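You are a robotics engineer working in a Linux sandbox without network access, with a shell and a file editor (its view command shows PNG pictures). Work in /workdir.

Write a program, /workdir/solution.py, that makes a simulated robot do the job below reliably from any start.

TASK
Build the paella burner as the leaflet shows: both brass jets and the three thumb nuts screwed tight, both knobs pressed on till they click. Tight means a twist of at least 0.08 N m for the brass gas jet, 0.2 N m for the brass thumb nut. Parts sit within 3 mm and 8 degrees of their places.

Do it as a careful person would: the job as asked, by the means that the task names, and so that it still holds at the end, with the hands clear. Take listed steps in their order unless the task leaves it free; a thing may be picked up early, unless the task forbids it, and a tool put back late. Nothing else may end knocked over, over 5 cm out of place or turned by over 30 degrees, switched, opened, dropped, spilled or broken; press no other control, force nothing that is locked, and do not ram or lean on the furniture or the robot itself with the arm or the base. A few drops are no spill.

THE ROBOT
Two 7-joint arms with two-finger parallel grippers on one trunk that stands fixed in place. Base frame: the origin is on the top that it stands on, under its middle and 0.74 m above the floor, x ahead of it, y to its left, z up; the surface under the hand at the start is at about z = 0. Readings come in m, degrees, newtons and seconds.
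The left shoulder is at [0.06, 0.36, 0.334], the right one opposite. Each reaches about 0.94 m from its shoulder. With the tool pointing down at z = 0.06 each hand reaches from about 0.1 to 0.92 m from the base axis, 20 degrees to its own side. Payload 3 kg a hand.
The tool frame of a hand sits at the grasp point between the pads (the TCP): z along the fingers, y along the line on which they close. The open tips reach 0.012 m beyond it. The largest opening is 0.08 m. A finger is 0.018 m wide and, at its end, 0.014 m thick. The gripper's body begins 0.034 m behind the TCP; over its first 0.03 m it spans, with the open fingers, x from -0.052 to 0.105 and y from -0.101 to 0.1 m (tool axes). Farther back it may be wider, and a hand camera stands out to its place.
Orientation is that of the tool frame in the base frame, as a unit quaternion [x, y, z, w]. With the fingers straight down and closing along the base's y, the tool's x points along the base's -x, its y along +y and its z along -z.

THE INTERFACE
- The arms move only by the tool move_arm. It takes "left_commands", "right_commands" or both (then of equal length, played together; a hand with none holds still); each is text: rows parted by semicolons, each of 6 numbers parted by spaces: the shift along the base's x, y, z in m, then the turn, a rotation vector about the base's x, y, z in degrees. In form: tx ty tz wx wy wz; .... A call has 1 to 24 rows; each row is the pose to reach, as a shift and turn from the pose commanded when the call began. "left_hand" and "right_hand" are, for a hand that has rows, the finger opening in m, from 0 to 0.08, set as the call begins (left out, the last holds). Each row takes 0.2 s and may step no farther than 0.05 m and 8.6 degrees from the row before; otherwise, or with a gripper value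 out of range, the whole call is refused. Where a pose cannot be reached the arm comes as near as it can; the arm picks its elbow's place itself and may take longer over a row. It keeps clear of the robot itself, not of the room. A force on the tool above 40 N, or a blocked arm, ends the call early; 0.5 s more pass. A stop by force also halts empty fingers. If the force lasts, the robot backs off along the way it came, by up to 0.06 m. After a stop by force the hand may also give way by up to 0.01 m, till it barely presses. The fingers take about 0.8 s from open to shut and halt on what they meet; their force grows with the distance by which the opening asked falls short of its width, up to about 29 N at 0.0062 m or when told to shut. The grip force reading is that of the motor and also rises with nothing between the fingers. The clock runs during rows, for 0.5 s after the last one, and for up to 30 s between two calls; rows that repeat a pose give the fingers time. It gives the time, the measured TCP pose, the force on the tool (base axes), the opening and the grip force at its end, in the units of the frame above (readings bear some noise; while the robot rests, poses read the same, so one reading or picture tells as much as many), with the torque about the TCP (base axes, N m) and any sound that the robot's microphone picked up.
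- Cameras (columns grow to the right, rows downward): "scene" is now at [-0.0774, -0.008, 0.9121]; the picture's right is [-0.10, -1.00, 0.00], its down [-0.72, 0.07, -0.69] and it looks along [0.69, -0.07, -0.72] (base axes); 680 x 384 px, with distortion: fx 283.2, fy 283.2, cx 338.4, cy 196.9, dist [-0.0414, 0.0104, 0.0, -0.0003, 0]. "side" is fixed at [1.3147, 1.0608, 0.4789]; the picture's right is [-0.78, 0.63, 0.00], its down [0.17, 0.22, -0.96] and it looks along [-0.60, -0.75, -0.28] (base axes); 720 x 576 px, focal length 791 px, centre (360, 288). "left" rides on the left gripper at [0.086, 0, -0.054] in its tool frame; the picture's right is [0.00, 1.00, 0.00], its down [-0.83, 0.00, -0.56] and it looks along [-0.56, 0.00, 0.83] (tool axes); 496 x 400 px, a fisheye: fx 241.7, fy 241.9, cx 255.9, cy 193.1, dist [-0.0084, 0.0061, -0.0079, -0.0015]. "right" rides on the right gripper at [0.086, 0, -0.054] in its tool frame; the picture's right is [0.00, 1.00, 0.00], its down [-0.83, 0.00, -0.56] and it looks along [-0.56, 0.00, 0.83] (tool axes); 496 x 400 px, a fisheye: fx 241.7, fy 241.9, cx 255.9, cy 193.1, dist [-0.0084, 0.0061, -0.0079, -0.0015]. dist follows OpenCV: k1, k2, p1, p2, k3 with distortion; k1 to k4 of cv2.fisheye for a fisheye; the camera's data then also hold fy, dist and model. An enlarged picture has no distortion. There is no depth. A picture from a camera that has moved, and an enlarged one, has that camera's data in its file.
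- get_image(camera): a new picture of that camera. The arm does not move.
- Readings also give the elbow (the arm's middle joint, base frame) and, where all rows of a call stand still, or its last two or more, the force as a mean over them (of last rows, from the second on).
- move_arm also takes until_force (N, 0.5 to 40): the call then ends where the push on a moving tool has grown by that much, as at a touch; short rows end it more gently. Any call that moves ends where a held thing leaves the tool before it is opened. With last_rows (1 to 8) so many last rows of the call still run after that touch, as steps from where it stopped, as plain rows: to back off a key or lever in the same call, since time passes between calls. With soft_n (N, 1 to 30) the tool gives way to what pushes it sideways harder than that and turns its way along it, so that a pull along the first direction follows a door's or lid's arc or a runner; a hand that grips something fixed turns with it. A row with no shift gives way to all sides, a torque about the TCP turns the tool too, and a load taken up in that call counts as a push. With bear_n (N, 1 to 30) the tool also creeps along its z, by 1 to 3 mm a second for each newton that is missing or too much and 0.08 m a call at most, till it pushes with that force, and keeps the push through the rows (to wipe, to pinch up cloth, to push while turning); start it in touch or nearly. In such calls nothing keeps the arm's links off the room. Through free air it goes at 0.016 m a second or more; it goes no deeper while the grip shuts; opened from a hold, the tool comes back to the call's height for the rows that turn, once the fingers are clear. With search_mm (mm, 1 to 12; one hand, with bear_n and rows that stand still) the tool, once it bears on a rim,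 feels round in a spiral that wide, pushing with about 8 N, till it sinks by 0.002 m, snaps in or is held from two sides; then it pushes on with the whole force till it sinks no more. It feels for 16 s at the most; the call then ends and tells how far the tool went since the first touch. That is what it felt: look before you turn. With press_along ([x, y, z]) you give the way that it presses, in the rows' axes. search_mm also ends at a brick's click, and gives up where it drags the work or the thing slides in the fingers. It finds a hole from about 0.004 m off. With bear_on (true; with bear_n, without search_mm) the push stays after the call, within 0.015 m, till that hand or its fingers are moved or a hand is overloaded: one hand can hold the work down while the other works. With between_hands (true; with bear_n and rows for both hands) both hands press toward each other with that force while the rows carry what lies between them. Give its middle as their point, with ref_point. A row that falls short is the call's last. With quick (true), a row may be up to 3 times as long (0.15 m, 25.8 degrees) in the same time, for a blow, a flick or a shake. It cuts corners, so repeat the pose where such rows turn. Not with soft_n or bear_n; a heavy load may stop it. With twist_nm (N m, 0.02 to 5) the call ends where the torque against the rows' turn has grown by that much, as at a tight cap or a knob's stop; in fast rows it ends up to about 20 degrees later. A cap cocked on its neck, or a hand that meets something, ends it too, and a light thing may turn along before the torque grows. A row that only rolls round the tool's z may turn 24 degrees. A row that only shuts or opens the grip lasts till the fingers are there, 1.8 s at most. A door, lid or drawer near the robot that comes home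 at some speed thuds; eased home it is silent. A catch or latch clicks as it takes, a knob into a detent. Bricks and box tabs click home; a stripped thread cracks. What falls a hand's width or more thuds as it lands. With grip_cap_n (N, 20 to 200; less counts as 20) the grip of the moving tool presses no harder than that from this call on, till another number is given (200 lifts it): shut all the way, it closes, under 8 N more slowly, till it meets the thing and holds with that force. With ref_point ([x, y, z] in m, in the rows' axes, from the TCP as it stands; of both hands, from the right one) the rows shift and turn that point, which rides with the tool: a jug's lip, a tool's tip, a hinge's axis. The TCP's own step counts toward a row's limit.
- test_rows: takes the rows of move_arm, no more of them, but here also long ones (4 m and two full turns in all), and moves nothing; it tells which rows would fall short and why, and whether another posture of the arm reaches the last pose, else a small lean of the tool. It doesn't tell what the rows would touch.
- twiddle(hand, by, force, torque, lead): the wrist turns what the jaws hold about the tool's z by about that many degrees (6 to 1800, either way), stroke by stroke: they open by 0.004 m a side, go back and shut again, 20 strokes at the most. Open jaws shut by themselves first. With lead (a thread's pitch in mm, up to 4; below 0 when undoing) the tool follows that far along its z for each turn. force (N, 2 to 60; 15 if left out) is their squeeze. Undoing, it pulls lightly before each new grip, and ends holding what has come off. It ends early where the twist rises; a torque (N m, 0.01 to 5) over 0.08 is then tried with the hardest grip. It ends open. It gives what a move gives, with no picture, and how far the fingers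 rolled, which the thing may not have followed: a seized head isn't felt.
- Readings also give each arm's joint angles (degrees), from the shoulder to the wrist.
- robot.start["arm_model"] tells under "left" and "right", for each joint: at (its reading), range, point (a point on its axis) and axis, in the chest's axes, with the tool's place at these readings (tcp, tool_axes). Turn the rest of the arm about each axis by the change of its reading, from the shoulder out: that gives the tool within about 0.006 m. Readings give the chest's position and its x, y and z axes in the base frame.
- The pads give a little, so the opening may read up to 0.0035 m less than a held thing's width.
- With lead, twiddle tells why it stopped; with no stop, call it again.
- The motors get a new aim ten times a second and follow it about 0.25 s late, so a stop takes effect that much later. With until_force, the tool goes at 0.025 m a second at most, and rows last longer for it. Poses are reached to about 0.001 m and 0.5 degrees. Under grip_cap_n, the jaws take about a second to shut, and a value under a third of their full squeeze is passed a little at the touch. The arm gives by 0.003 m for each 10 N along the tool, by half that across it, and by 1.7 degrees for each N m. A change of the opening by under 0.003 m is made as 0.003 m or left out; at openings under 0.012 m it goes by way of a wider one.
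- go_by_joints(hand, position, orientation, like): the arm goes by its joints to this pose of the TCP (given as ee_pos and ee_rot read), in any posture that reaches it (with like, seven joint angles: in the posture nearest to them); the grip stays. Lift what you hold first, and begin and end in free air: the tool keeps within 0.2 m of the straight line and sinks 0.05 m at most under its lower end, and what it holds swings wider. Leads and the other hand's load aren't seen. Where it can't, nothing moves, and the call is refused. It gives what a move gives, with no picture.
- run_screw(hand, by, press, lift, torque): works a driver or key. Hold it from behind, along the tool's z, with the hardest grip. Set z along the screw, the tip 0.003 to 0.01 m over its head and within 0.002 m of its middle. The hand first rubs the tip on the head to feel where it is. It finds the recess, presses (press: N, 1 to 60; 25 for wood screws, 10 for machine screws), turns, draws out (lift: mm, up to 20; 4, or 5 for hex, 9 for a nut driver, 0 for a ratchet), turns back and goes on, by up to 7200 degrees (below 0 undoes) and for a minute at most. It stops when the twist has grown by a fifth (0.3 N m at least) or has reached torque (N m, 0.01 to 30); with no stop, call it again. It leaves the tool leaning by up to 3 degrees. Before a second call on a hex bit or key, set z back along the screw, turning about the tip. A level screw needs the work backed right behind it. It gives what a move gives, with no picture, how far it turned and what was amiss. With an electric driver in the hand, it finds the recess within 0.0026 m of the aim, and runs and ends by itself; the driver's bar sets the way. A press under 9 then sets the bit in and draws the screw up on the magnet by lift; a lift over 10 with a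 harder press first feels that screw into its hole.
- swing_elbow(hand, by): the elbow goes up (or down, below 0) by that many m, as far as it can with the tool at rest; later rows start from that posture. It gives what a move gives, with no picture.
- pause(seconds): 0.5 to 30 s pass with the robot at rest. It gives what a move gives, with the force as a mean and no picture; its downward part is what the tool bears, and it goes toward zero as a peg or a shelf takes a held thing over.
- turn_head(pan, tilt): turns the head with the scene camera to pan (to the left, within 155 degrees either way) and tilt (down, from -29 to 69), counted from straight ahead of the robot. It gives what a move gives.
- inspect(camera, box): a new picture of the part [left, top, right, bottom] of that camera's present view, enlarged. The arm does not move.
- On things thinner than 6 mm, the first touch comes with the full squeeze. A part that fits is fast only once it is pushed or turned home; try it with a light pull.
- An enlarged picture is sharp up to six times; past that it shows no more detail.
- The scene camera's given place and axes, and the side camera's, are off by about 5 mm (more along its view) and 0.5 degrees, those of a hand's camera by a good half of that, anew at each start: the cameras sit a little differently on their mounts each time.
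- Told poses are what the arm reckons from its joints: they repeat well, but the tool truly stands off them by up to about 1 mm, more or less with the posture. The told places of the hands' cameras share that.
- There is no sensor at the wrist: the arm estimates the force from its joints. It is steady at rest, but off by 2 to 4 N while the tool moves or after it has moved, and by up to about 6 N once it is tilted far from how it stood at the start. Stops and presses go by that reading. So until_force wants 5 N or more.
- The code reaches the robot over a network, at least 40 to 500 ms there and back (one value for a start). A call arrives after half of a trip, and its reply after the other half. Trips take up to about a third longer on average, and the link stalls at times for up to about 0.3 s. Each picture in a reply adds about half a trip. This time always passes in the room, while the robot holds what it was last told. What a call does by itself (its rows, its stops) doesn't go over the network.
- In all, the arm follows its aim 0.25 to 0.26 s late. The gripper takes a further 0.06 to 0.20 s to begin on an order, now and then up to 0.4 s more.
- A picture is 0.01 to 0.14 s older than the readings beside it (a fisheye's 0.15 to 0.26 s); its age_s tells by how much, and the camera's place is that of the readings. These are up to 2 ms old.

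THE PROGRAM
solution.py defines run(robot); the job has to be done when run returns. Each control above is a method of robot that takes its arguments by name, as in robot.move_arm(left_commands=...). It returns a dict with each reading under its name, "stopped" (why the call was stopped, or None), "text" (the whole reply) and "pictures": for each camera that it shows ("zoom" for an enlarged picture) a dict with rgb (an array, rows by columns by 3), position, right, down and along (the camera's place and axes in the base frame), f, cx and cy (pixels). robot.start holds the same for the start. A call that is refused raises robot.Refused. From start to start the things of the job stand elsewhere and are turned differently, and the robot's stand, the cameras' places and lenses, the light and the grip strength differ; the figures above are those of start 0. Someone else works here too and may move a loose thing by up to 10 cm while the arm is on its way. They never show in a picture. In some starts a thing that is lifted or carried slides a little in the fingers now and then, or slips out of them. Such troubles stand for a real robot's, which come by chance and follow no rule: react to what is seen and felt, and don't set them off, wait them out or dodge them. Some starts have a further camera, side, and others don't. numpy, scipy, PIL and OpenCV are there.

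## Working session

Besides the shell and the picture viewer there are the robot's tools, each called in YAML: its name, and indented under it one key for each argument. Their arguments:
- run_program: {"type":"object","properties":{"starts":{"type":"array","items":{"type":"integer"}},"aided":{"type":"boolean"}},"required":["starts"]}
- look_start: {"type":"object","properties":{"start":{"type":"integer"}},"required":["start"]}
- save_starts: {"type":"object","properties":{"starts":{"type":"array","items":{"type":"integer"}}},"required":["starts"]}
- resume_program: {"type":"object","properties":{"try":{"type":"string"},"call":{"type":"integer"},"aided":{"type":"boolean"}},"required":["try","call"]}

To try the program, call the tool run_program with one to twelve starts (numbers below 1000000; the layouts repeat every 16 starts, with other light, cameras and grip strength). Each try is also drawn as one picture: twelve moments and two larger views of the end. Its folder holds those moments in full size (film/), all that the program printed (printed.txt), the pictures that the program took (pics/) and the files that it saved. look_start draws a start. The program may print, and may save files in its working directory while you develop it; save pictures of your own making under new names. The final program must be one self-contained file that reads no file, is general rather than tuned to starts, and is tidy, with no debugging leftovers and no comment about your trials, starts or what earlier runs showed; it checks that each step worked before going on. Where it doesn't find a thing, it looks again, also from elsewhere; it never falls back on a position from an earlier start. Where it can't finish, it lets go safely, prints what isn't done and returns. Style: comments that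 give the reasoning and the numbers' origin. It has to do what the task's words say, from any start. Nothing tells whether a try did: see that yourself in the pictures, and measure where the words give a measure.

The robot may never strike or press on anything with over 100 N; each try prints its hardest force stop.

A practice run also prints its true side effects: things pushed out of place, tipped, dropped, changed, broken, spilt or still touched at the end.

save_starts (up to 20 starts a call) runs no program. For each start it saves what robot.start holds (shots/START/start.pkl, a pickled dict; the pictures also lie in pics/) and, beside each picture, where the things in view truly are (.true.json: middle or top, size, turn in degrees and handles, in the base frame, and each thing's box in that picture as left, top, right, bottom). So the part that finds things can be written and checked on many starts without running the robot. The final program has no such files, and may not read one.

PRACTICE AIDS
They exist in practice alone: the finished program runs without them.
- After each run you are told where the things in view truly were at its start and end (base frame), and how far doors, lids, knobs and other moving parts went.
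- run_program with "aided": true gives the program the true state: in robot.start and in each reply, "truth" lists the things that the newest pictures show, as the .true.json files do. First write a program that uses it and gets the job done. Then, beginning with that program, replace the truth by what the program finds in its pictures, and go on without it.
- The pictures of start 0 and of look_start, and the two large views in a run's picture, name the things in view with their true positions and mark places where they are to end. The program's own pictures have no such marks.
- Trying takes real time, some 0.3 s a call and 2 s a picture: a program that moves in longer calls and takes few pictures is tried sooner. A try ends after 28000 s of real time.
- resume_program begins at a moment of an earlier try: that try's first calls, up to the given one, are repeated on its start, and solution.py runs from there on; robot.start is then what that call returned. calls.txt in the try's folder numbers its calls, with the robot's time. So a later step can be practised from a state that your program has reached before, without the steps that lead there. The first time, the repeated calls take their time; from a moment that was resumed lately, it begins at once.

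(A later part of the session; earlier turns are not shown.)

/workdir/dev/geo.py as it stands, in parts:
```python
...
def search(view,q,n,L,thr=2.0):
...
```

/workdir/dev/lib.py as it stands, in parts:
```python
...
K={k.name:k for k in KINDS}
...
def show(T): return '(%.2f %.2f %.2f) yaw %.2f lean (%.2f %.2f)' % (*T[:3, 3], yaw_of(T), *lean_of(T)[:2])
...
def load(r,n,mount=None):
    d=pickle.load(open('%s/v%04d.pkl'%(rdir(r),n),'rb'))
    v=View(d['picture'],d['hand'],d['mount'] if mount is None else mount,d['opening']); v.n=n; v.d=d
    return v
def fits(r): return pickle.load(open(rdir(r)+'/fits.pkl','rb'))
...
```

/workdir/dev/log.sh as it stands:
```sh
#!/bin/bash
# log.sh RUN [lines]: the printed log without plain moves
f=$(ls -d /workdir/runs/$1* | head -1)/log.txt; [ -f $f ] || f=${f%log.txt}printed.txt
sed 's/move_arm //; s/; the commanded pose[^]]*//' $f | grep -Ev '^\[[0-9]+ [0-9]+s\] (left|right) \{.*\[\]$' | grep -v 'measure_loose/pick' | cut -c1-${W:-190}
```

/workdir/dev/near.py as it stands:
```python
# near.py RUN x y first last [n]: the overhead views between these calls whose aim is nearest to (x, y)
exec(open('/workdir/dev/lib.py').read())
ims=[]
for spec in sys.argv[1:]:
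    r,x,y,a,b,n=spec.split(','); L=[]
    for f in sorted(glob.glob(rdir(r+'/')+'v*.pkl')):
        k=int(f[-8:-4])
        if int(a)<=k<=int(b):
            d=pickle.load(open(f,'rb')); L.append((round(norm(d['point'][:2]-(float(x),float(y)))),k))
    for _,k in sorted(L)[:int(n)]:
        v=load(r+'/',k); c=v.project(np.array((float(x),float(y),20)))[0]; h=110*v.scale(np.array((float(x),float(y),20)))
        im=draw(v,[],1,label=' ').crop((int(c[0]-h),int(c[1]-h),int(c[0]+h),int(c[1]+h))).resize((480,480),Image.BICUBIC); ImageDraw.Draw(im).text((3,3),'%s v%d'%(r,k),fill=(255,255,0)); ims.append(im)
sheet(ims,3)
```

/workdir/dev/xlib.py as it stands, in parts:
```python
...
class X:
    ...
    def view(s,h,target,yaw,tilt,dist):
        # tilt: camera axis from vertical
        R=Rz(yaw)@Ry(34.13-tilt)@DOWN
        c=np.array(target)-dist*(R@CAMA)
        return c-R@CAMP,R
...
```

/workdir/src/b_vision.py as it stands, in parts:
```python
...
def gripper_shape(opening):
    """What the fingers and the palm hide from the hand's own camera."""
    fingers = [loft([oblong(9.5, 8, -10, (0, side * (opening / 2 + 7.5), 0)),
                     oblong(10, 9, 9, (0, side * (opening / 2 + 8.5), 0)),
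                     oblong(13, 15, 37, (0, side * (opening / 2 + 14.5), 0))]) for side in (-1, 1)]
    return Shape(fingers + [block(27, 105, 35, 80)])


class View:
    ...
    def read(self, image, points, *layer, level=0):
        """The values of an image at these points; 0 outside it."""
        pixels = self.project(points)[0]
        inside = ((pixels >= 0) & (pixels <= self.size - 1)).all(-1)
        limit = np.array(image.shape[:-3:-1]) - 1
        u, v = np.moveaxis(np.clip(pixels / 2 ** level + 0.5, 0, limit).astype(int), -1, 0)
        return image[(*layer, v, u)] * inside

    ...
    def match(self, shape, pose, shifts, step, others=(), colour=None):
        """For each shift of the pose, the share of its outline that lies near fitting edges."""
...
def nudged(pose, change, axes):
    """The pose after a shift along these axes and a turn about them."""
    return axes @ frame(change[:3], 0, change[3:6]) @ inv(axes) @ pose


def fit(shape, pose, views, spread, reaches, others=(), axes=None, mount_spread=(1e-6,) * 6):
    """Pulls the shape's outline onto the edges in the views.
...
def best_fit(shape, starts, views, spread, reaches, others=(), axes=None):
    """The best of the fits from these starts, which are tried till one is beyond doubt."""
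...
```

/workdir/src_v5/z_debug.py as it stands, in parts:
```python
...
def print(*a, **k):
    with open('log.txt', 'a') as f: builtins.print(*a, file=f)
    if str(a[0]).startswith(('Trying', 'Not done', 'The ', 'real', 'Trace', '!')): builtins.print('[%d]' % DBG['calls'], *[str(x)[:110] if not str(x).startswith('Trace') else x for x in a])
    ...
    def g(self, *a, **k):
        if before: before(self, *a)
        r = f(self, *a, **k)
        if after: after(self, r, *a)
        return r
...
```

View /workdir/dev/m.png

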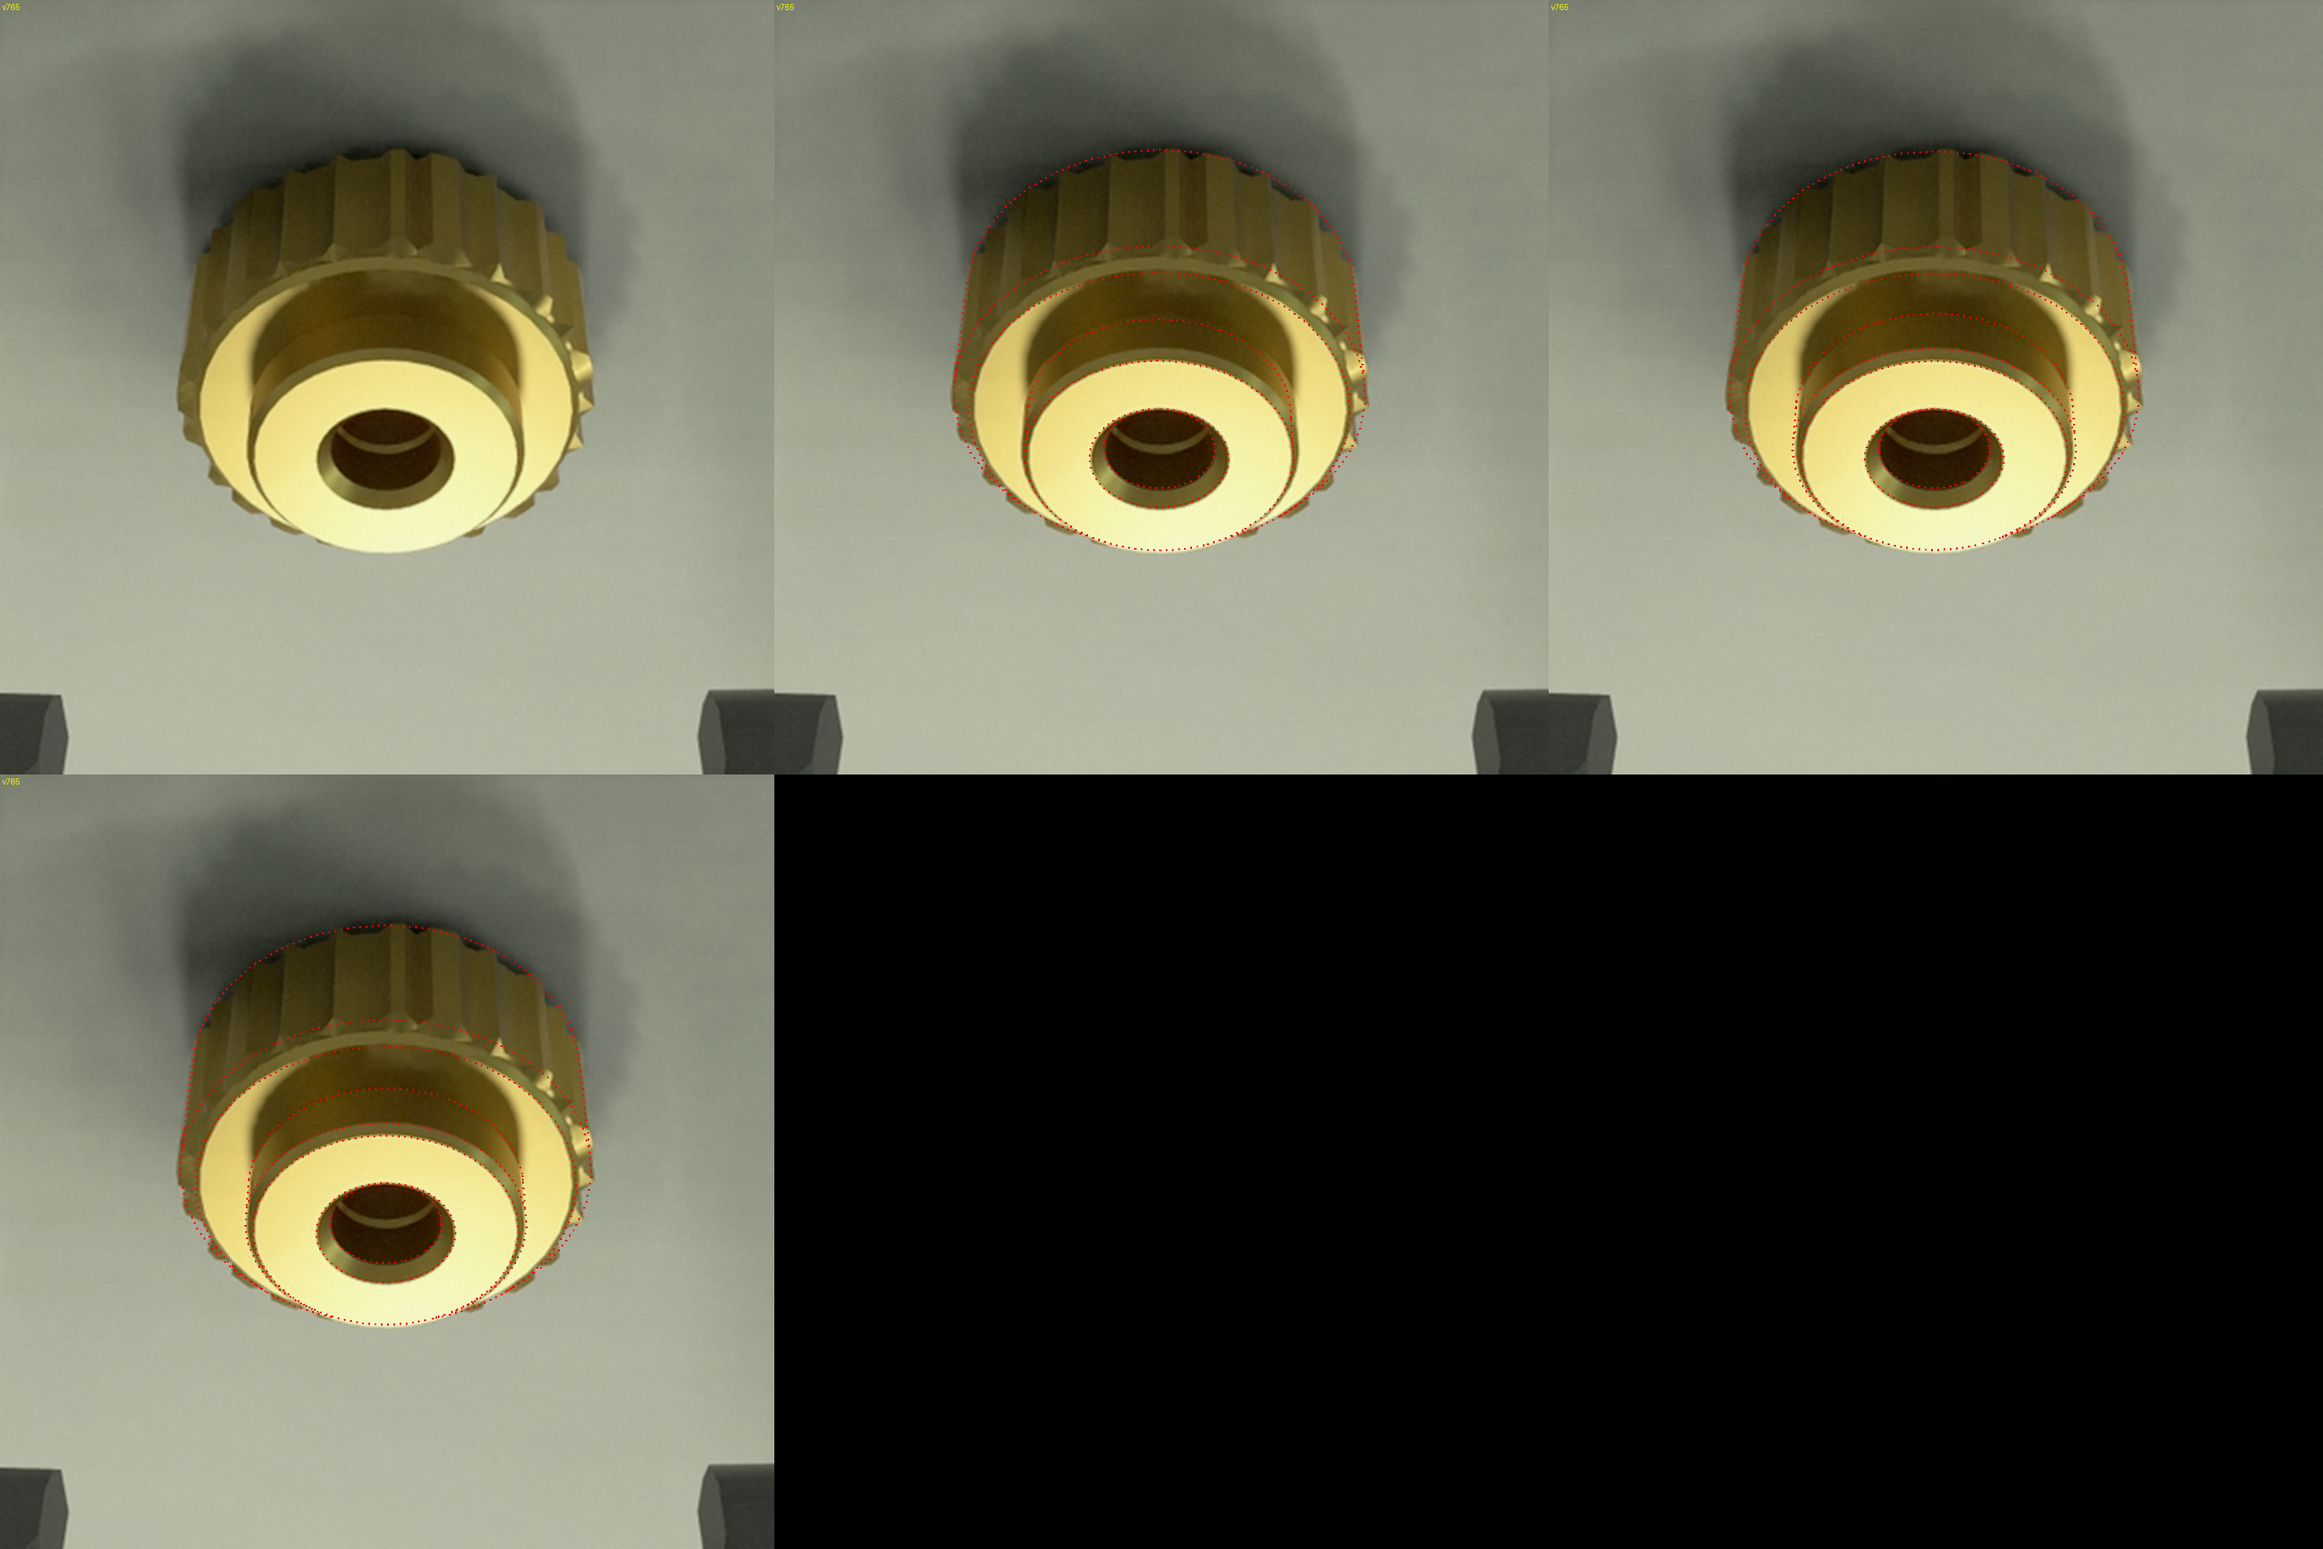

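```bash
cd /workdir; sed -i "s#^def rdir.*#def rdir(r): return r if r.startswith('/') else sorted(glob.glob('/workdir/runs/%s*'%r.rstrip('/')),key=len)[0]#" dev/lib.py; sed -i "s#rdir(r+'/')+'v\*.pkl'#rdir(r)+'/v*.pkl'#" dev/near.py; sed -i 's#ls -d /workdir/runs/$1\* | head -1#ls -d /workdir/runs/$1 /workdir/runs/$1* 2>/dev/null | head -1#' dev/log.sh; rm dev/m.png; python3 dev/near.py 033_start3,400,200,715,760,1 033_start13,400,296,712,760,1 033_start11,440,200,680,709,1 033_start3,400,200,915,960,1 033_start13,400,296,885,930,1 033_start11,440,200,710,750,1
```

```text
(no output)
```

View /workdir/dev/m.png

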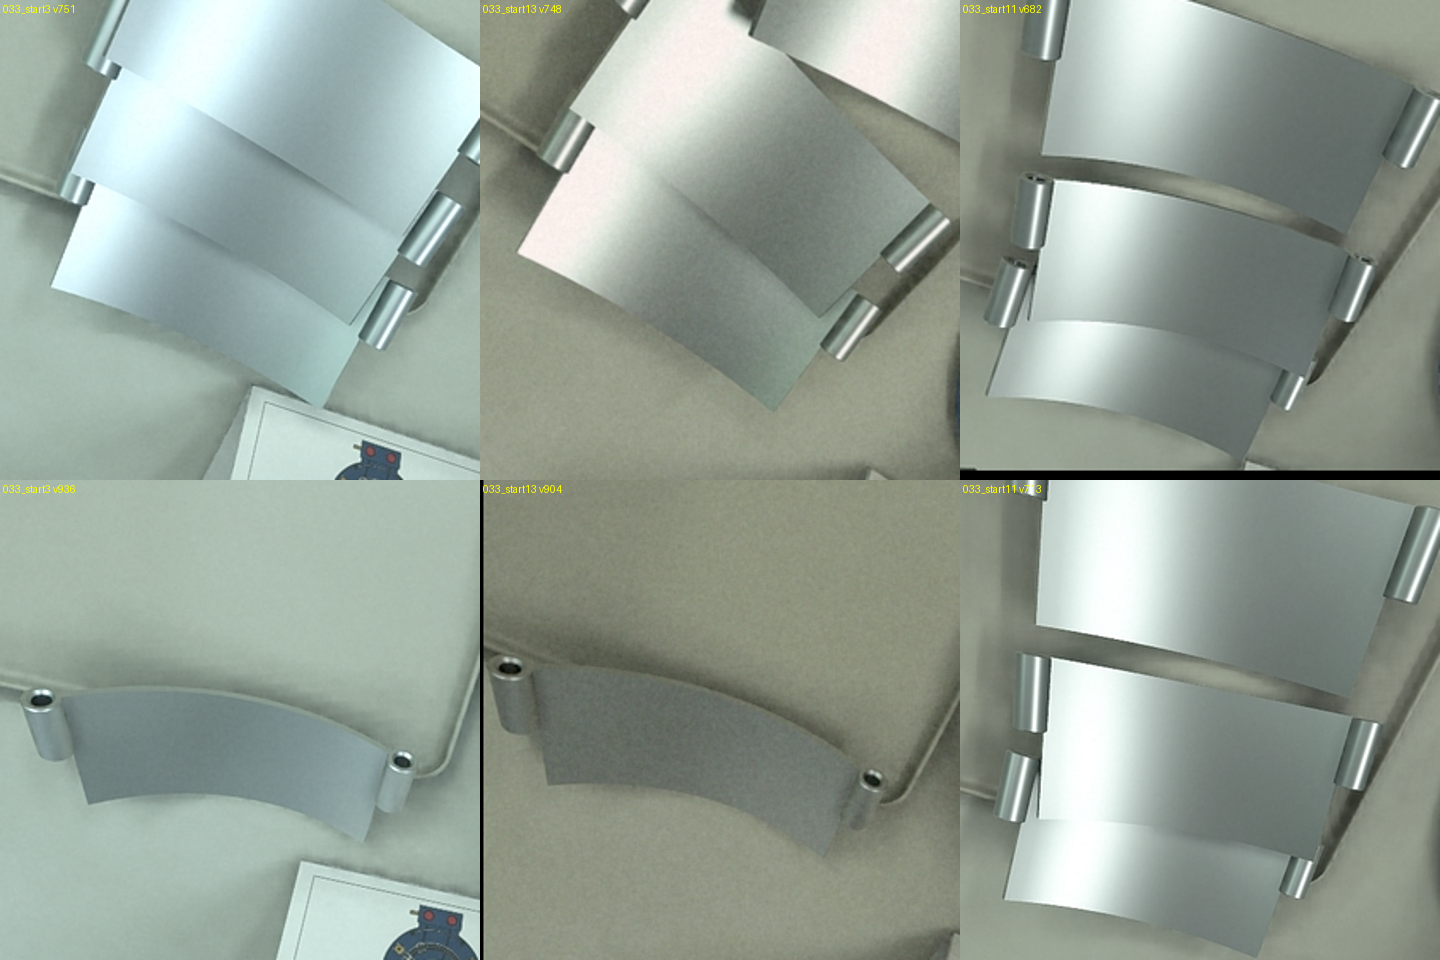

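```bash
cd /workdir; python3 - <<'E'
import re,glob,os,collections
picks=collections.Counter(); runs=0
for d in sorted(glob.glob('runs/0[23]*_start*')):
    f=d+'/log.txt' if os.path.exists(d+'/log.txt') else d+'/printed.txt'
    if int(d[5:8])<22 or not os.path.exists(f): continue
    L=open(f).read().split('\n'); n=0; kind=None; runs+=1
    for i,l in enumerate(L):
        m=re.search(r'\] pick (.*?) (left|right)',l)
        if m: kind=m.group(1)
        if 'picked w' in l: n+=1; picks[kind]+=1
        if l.startswith('Trying') and 'held thing left' in l:
            z=re.search(r'\(([-\d.]+) ([-\d.]+) ([-\d.]+)\)',L[i-1]); nxt=next((x for x in L[i:] if 'detect '+kind in x and ' q ' in x),'')
            nxt=re.sub(r'.*?\[\'','',nxt); nxt=re.sub(r'yaw [-\d.]+ ','',nxt)
            print(d[5:],kind,'pick',n,'z',z and z.group(3),'->',nxt[:120])
print(runs,picks)
E
```

```text
025_start3 pan rest pick 11 z 111.90 -> 
025_start4 pan rest pick 9 z 128.80 -> 
026_start10 air collar pick 3 z 152.60 -> 
026_start11 pan rest pick 9 z 98.50 -> 
026_start11 pan rest pick 12 z 130.80 -> 
026_start12 pan rest pick 9 z 121.70 -> 
026_start12 wind guard pick 16 z 155.60 -> 
030_start18 pan rest pick 7 z 34.20 -> (598.02 427.57 5.15) lean (0.25 0.22) q 0.91']
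030_start18 pan rest pick 9 z 123.20 -> (599.87 300.07 4.44) lean (0.05 0.08) q 0.93']
030_start21 thumb nut pick 12 z 135.40 -> (547.15 342.99 5.00) lean (-2.75 1.43) q 0.70']
031_start2 pan rest pick 12 z 133.80 -> (451.02 -283.72 17.35) lean (81.26 -38.61) q 0.95 FALLEN']
031_start4 air collar pick 6 z 57.50 -> (601.03 248.03 40.12) lean (57.96 -170.03) q 0.91 FALLEN']
031_start4 small ring pick 8 z 145.50 -> (526.50 -395.01 4.05) lean (0.03 -0.05) q 0.91']
031_start6 thumb nut pick 17 z 138.50 -> 
032_start4 small ring pick 5 z 136.30 -> (528.90 -377.20 3.86) lean (0.20 0.04) q 0.89']
032_start6 knob pick 19 z 339.00 -> 
032_start8 thumb nut pick 12 z 138.10 -> (404.36 312.96 4.05) lean (-1.29 0.61) q 0.86']
033_start1 large ring pick 11 z 46.80 -> (506.23 -387.44 3.65) lean (0.03 -0.20) q 0.97']
033_start1 large ring pick 17 z 55.50 -> (526.98 -383.17 3.89) lean (0.16 -0.17) q 0.92']
033_start14 large ring pick 54 z 47.50 -> (505.12 -383.65 3.99) lean (-0.18 0.02) q 0.92']
033_start3 air collar pick 5 z 151.30 -> (650.15 -300.90 3.54) lean (-0.46 0.39) q 0.77']
033_start7 large ring pick 10 z 136.00 -> (531.22 -281.46 4.12) lean (0.02 -0.09) q 0.88']
54 Counter({'pan rest': 189, 'wind guard': 133, 'thumb nut': 130, 'large ring': 114, 'jet': 105, 'air collar': 99, 'knob': 95, 'small ring': 52})
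```

```bash
cd /workdir; W=330 dev/log.sh 033_start13 | awk '/^\[77[5-9] /{f=1} /^\[79[0-9] /{f=0} f' | grep -v checkpoint | sed 's/T \[[^]]*\]//' | cut -c1-300; echo; W=330 dev/log.sh 033_start13 | awk '/^\[83[7-9] /{f=1} /^\[84[5-9] /{f=0} f' | grep -v checkpoint | cut -c1-200;  echo; W=330 dev/log.sh 033_start7 | awk '/^\[82[0-9] /{f=1} /^\[84[1-9] /{f=0} f' | grep -v checkpoint | sed 's/T \[[^]]*\]//' | cut -c1-260
```

```text
[776 1583s] parked right [5.2, 2.0, -17.0, 106.1, 0.4, 71.8, -56.9]
[780 1591s]   fit#1581 (0 of 1) measure_held wind guard [779, 780] (-0.44 0.56 -64.29) yaw 92.19 lean (0.37 0.11) q 0.87
[780 1591s]   fit#1582 measure_base/line_up/insert/advance base [779, 780] (493.19 24.42 -0.23) yaw -1.42 lean (0.02 -0.00) q 0.91
[783 1593s]   fit#1583 (0 of 1) measure_held wind guard [782, 783] (-0.36 0.57 -64.46) yaw 92.34 lean (0.40 -0.01) q 0.87
[783 1593s]   fit#1584 measure_base/line_up/insert/advance base [782, 783] (493.06 24.06 -0.24) yaw -1.46 lean (0.02 -0.00) q 0.89
[785 1598s] left {'until_force': 6} (628.90 19.90 93.80) yaw -93.73 lean (0.09 0.40) w 3.0 F [-0.6, -0.5, 0.5]  ["stopped in row 7 (left hand): the force on the tool changed by as much as was asked]
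[786 1605s] left {'bear_n': 8, 'search_mm': 3} (628.70 23.40 74.00) yaw -95.60 lean (-4.11 0.61) w 3.0 F [0.4, 0.3, 2.7]  ['the left tool went since the first touch: [0.0003, 0.0033, -0.0198]', 'stopped in row 2 (left hand): it sank and bears again, or is held from two sides]
Trying again: the wind guard stopped -0.2 mm above its seat, 3.3 mm aside.
[788 1610s] parked left [-20.0, 4.1, 3.8, 103.3, -0.4, 72.6, -61.3]

[838 1739s]   fit#1620 (0 of 1) measure_held wind guard [837, 838] (0.04 -0.26 -65.68) yaw -89.71 lean (0.02 0.41) q 0.93
[838 1739s]   fit#1621 measure_base/line_up/insert/advance base [837, 838] (493.99 24.32 0.07) yaw -1.32 lean (0.00 0.00) q 0.79
[844 1749s]   fit#1622 measure_base/secure/advance base [843, 844] (493.83 24.21 0.06) yaw -1.38 lean (-0.00 0.01) q 0.74
[844 1749s]   fit#1623 (0 of 1) secure wind guard [843, 844] (628.76 21.41 10.49) yaw -1.15 lean (0.04 0.06) q 0.97
Fitted: wind guard, 0.7 mm from its place.

[821 1714s]   fit#1549 (10 of 20) measure_held wind guard [821] (51.26 35.32 -36.02) yaw -103.55 lean (90.12 0.26) q 0.64
[823 1717s]   fit#1559 (0 of 20) measure_held wind guard [821, 823] (50.84 35.66 -35.89) yaw -103.72 lean (90.21 0.31) q 0.67
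[823 1717s] meeting [[-7.0, 5.2, 27.4, 124.8, 57.4, 49.4, -4.8], [14.3, 5.3, 18.0, 128.6, 65.2, 39.5, -18.3]]
[829 1730s] parked left [-10.5, 4.7, -7.1, 102.6, 0.6, 72.7, -62.8]
[834 1739s]   fit#1579 (0 of 1) measure_held wind guard [833, 834] (0.84 -0.55 -66.41) yaw -91.73 lean (-0.07 -1.02) q 0.87
[834 1739s]   fit#1580 measure_base/line_up/insert/advance base [833, 834] (490.82 35.41 0.18) yaw -0.30 lean (-0.02 -0.01) q 0.8
[837 1741s]   fit#1581 (0 of 1) measure_held wind guard [836, 837] (0.73 -0.64 -66.87) yaw -91.95 lean (-0.18 -0.95) q 0.84
[837 1741s]   fit#1582 measure_base/line_up/insert/advance base [836, 837] (491.08 35.54 0.04) yaw -0.26 lean (-0.02 0.00) q 0.84
[839 1746s] right {'until_force': 6} (626.30 35.30 96.20) yaw 91.78 lean (-0.66 0.48) w 3.0 F [2.1, -0.1, 3.3]  ["stopped in row 7 (right hand): the force on the tool changed by as much as was asked]
[840 1755s] right {'bear_n': 8, 'search_mm': 3} (630.70 32.20 76.00) yaw 92.68 lean (-0.89 -0.26) w 3.0 F [0.9, -0.8, 1.7]  ['the right tool went since the first touch: [0.0043, -0.003, -0.0201]', 'stopped in row 2 (right hand): it sank and bears again, or is 
Trying again: the wind guard stopped -0.9 mm above its seat, 5.9 mm aside.
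```

```bash
cd /workdir; cat > dev/x11.py <<'E'
exec(open('/workdir/dev/lib.py').read())
kind=K['wind guard']
for r,ns in (('033_start13',[768]),('033_start13',[768,770]),('033_start7',[821]),('033_start3',[769]),('033_start3',[831]),('033_start3',[878]),('033_start13',[779,780]),('033_start7',[833,834])):
    F=[f for f in fits(r) if f['views']==ns and f['name']=='wind guard' and 'measure_held' in f['who']]
    f=F[0]; hand=f['axes']; views=[load(r,n,f['mount']) for n in ns]
    others=[(gripper_shape(69.5),T) for s,T in f['others']]
    print(r,ns,'start',show(inv(hand)@f['start']),'old q %.2f'%max(g['q'] or 0 for g in F))
    for spread,reaches,swings,slides in (((3,0.5,3,2,6,2),(4,2.5,1.5,1,0.7,0.6),(0,5,-5,10,-10),(0,3,6,9)),((3,0.5,3,2,6,2),(6,4,2.5,1.5,1,0.7,0.6),(0,8,-8,16,-16),(0,5))):
        t=time.time()
        starts=[nudged(f['start'],(0,0,-sl,0,sw,0),hand) for sw in swings for sl in slides]
        p,q=best_fit(kind.shape,starts,views,spread,reaches,others,axes=hand)
        print('    ',show(inv(hand)@p),'q %.2f'%q,'%.1fs'%(time.time()-t))
E
python3 dev/x11.py
```

```text
033_start13 [768] start (46.58 -35.01 -36.54) yaw 110.26 lean (-90.02 -0.01) old q 0.67
     (46.99 -35.04 -37.76) yaw 101.81 lean (-89.23 0.59) q 0.67 0.3s
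     (45.84 -35.50 -35.69) yaw 103.56 lean (-89.65 1.40) q 0.39 0.2s
033_start13 [768, 770] start (52.13 -34.55 -38.73) yaw 99.88 lean (-89.13 0.15) old q 0.67
     (51.65 -34.43 -38.61) yaw 100.11 lean (-89.12 0.12) q 0.66 0.5s
     (53.36 -34.40 -38.91) yaw 99.42 lean (-89.10 0.05) q 0.67 0.3s
033_start7 [821] start (47.81 35.05 -36.28) yaw -109.88 lean (90.08 0.00) old q 0.64
     (47.18 35.77 -34.99) yaw -105.18 lean (90.22 0.65) q 0.81 0.1s
     (46.91 35.72 -34.91) yaw -105.29 lean (90.21 0.63) q 0.85 0.0s
033_start3 [769] start (47.45 35.09 -36.13) yaw -109.80 lean (90.19 -0.06) old q 0.69
     (46.75 35.07 -35.80) yaw -105.89 lean (89.94 -0.08) q 0.88 0.1s
     (46.48 34.93 -35.71) yaw -106.13 lean (89.89 -0.26) q 0.86 0.0s
033_start3 [831] start (-48.34 34.85 -35.80) yaw -69.87 lean (90.09 0.39) old q 0.33
     (-52.45 33.98 -36.13) yaw -81.44 lean (89.03 0.63) q 0.71 0.3s
     (-50.43 33.88 -35.76) yaw -80.18 lean (89.05 0.94) q 0.75 0.2s
033_start3 [878] start (-54.91 35.28 -23.36) yaw -84.33 lean (90.14 -0.37) old q 0.93
     (-55.07 35.12 -23.96) yaw -84.64 lean (89.57 -0.64) q 0.93 0.0s
     (-55.08 35.10 -23.96) yaw -84.63 lean (89.57 -0.62) q 0.93 0.0s
033_start13 [779, 780] start (-0.05 -0.06 -63.72) yaw 90.21 lean (-0.05 -0.30) old q 0.87
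     (0.22 0.57 -64.37) yaw 91.88 lean (0.38 0.18) q 0.87 0.0s
     (0.09 0.57 -64.34) yaw 91.92 lean (0.38 0.17) q 0.87 0.0s
033_start7 [833, 834] start (-0.15 0.06 -64.20) yaw -90.26 lean (0.05 -0.22) old q 0.87
     (1.59 -0.60 -66.66) yaw -91.52 lean (-0.11 -0.98) q 0.88 0.0s
     (1.43 -0.61 -66.75) yaw -91.61 lean (-0.14 -0.97) q 0.87 0.0s
```

```bash
cd /workdir; cat > dev/x11.py <<'E'
exec(open('/workdir/dev/lib.py').read())
kind=K['wind guard']
def twin(kind,pose,view): return max((pose @ t for t in kind.twins), key=lambda t: view.match(kind.key, t, np.zeros((1, 3)), 1.5, [(kind.rough, t)])[0])
for r,ns in (('033_start13',[768]),('033_start13',[768,770]),('033_start7',[821]),('033_start3',[769]),('033_start3',[831]),('033_start3',[840]),('033_start3',[849]),('033_start3',[878]),('033_start13',[779,780]),('033_start7',[833,834]),('033_start3',[781,782])):
    F=[f for f in fits(r) if f['views']==ns and f['name']=='wind guard' and 'measure_held' in f['who']]
    f=F[0]; hand=f['axes']; views=[load(r,n,f['mount']) for n in ns]
    others=[(gripper_shape(69.5),T) for s,T in f['others']]
    spread,reaches=(0.7,0.5,2,2,3,2),(2.5,1.5,1,0.7,0.6)
    starts=[nudged(f['start'],(0,0,-sl,0,sw,0),hand) for sw in sorted(np.arange(-15,16,2.5),key=abs) for sl in (0,3,6,9)]
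    t=time.time(); p,q=best_fit(kind.shape,starts,views,spread,reaches,others,axes=hand)
    p2,q2=fit(kind.shape,twin(kind,p,views[0]),views,spread,reaches,others,axes=hand)
    print(r[4:],ns,show(inv(hand)@p),'q %.2f'%q,'|',show(inv(hand)@p2)[:36],'q %.2f'%q2,'%.1fs'%(time.time()-t))
E
python3 dev/x11.py
```

```text
start13 [768] (52.13 -34.55 -38.73) yaw 99.88 lean (-89.13 0.15) q 0.67 | (44.52 -34.59 -37.19) yaw 103.08 lea q 0.90 0.7s
start13 [768, 770] (51.80 -34.50 -38.63) yaw 100.01 lean (-89.13 0.17) q 0.67 | (44.45 -34.38 -37.11) yaw 103.11 lea q 0.90 1.3s
start7 [821] (51.10 35.20 -35.97) yaw -103.67 lean (90.09 0.16) q 0.66 | (46.99 35.71 -34.93) yaw -105.33 lea q 0.85 0.7s
start3 [769] (50.13 34.86 -36.70) yaw -104.47 lean (89.89 -0.23) q 0.70 | (46.47 34.94 -35.71) yaw -106.14 lea q 0.86 0.7s
start3 [831] (-52.93 35.61 -35.77) yaw -84.18 lean (87.70 -3.29) q 0.41 | (-46.35 36.04 -34.98) yaw -82.96 lea q 0.51 0.7s
start3 [840] (-51.80 35.62 -29.35) yaw -77.47 lean (90.55 -0.54) q 0.34 | (-46.37 35.97 -28.33) yaw -76.13 lea q 0.41 0.7s
start3 [849] (-52.66 34.26 -40.72) yaw -78.07 lean (89.23 0.26) q 0.69 | (-45.57 34.58 -39.15) yaw -75.58 lea q 0.88 0.7s
start3 [878] (-54.96 35.16 -23.95) yaw -84.66 lean (89.57 -0.70) q 0.93 | (-55.08 35.05 -23.96) yaw -84.65 lea q 0.93 0.1s
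start13 [779, 780] (-0.44 0.56 -64.29) yaw 92.19 lean (0.37 0.11) q 0.87 | (-7.97 0.08 -64.25) yaw 95.33 lean ( q 0.96 0.1s
start7 [833, 834] (0.84 -0.55 -66.41) yaw -91.73 lean (-0.07 -1.02) q 0.87 | (-6.03 -0.24 -66.78) yaw -94.72 lean q 0.95 0.1s
start3 [781, 782] (-0.78 -1.01 -64.82) yaw -91.02 lean (-0.52 0.46) q 0.83 | (-4.17 -1.00 -64.77) yaw -92.46 lean q 0.95 0.2s
```

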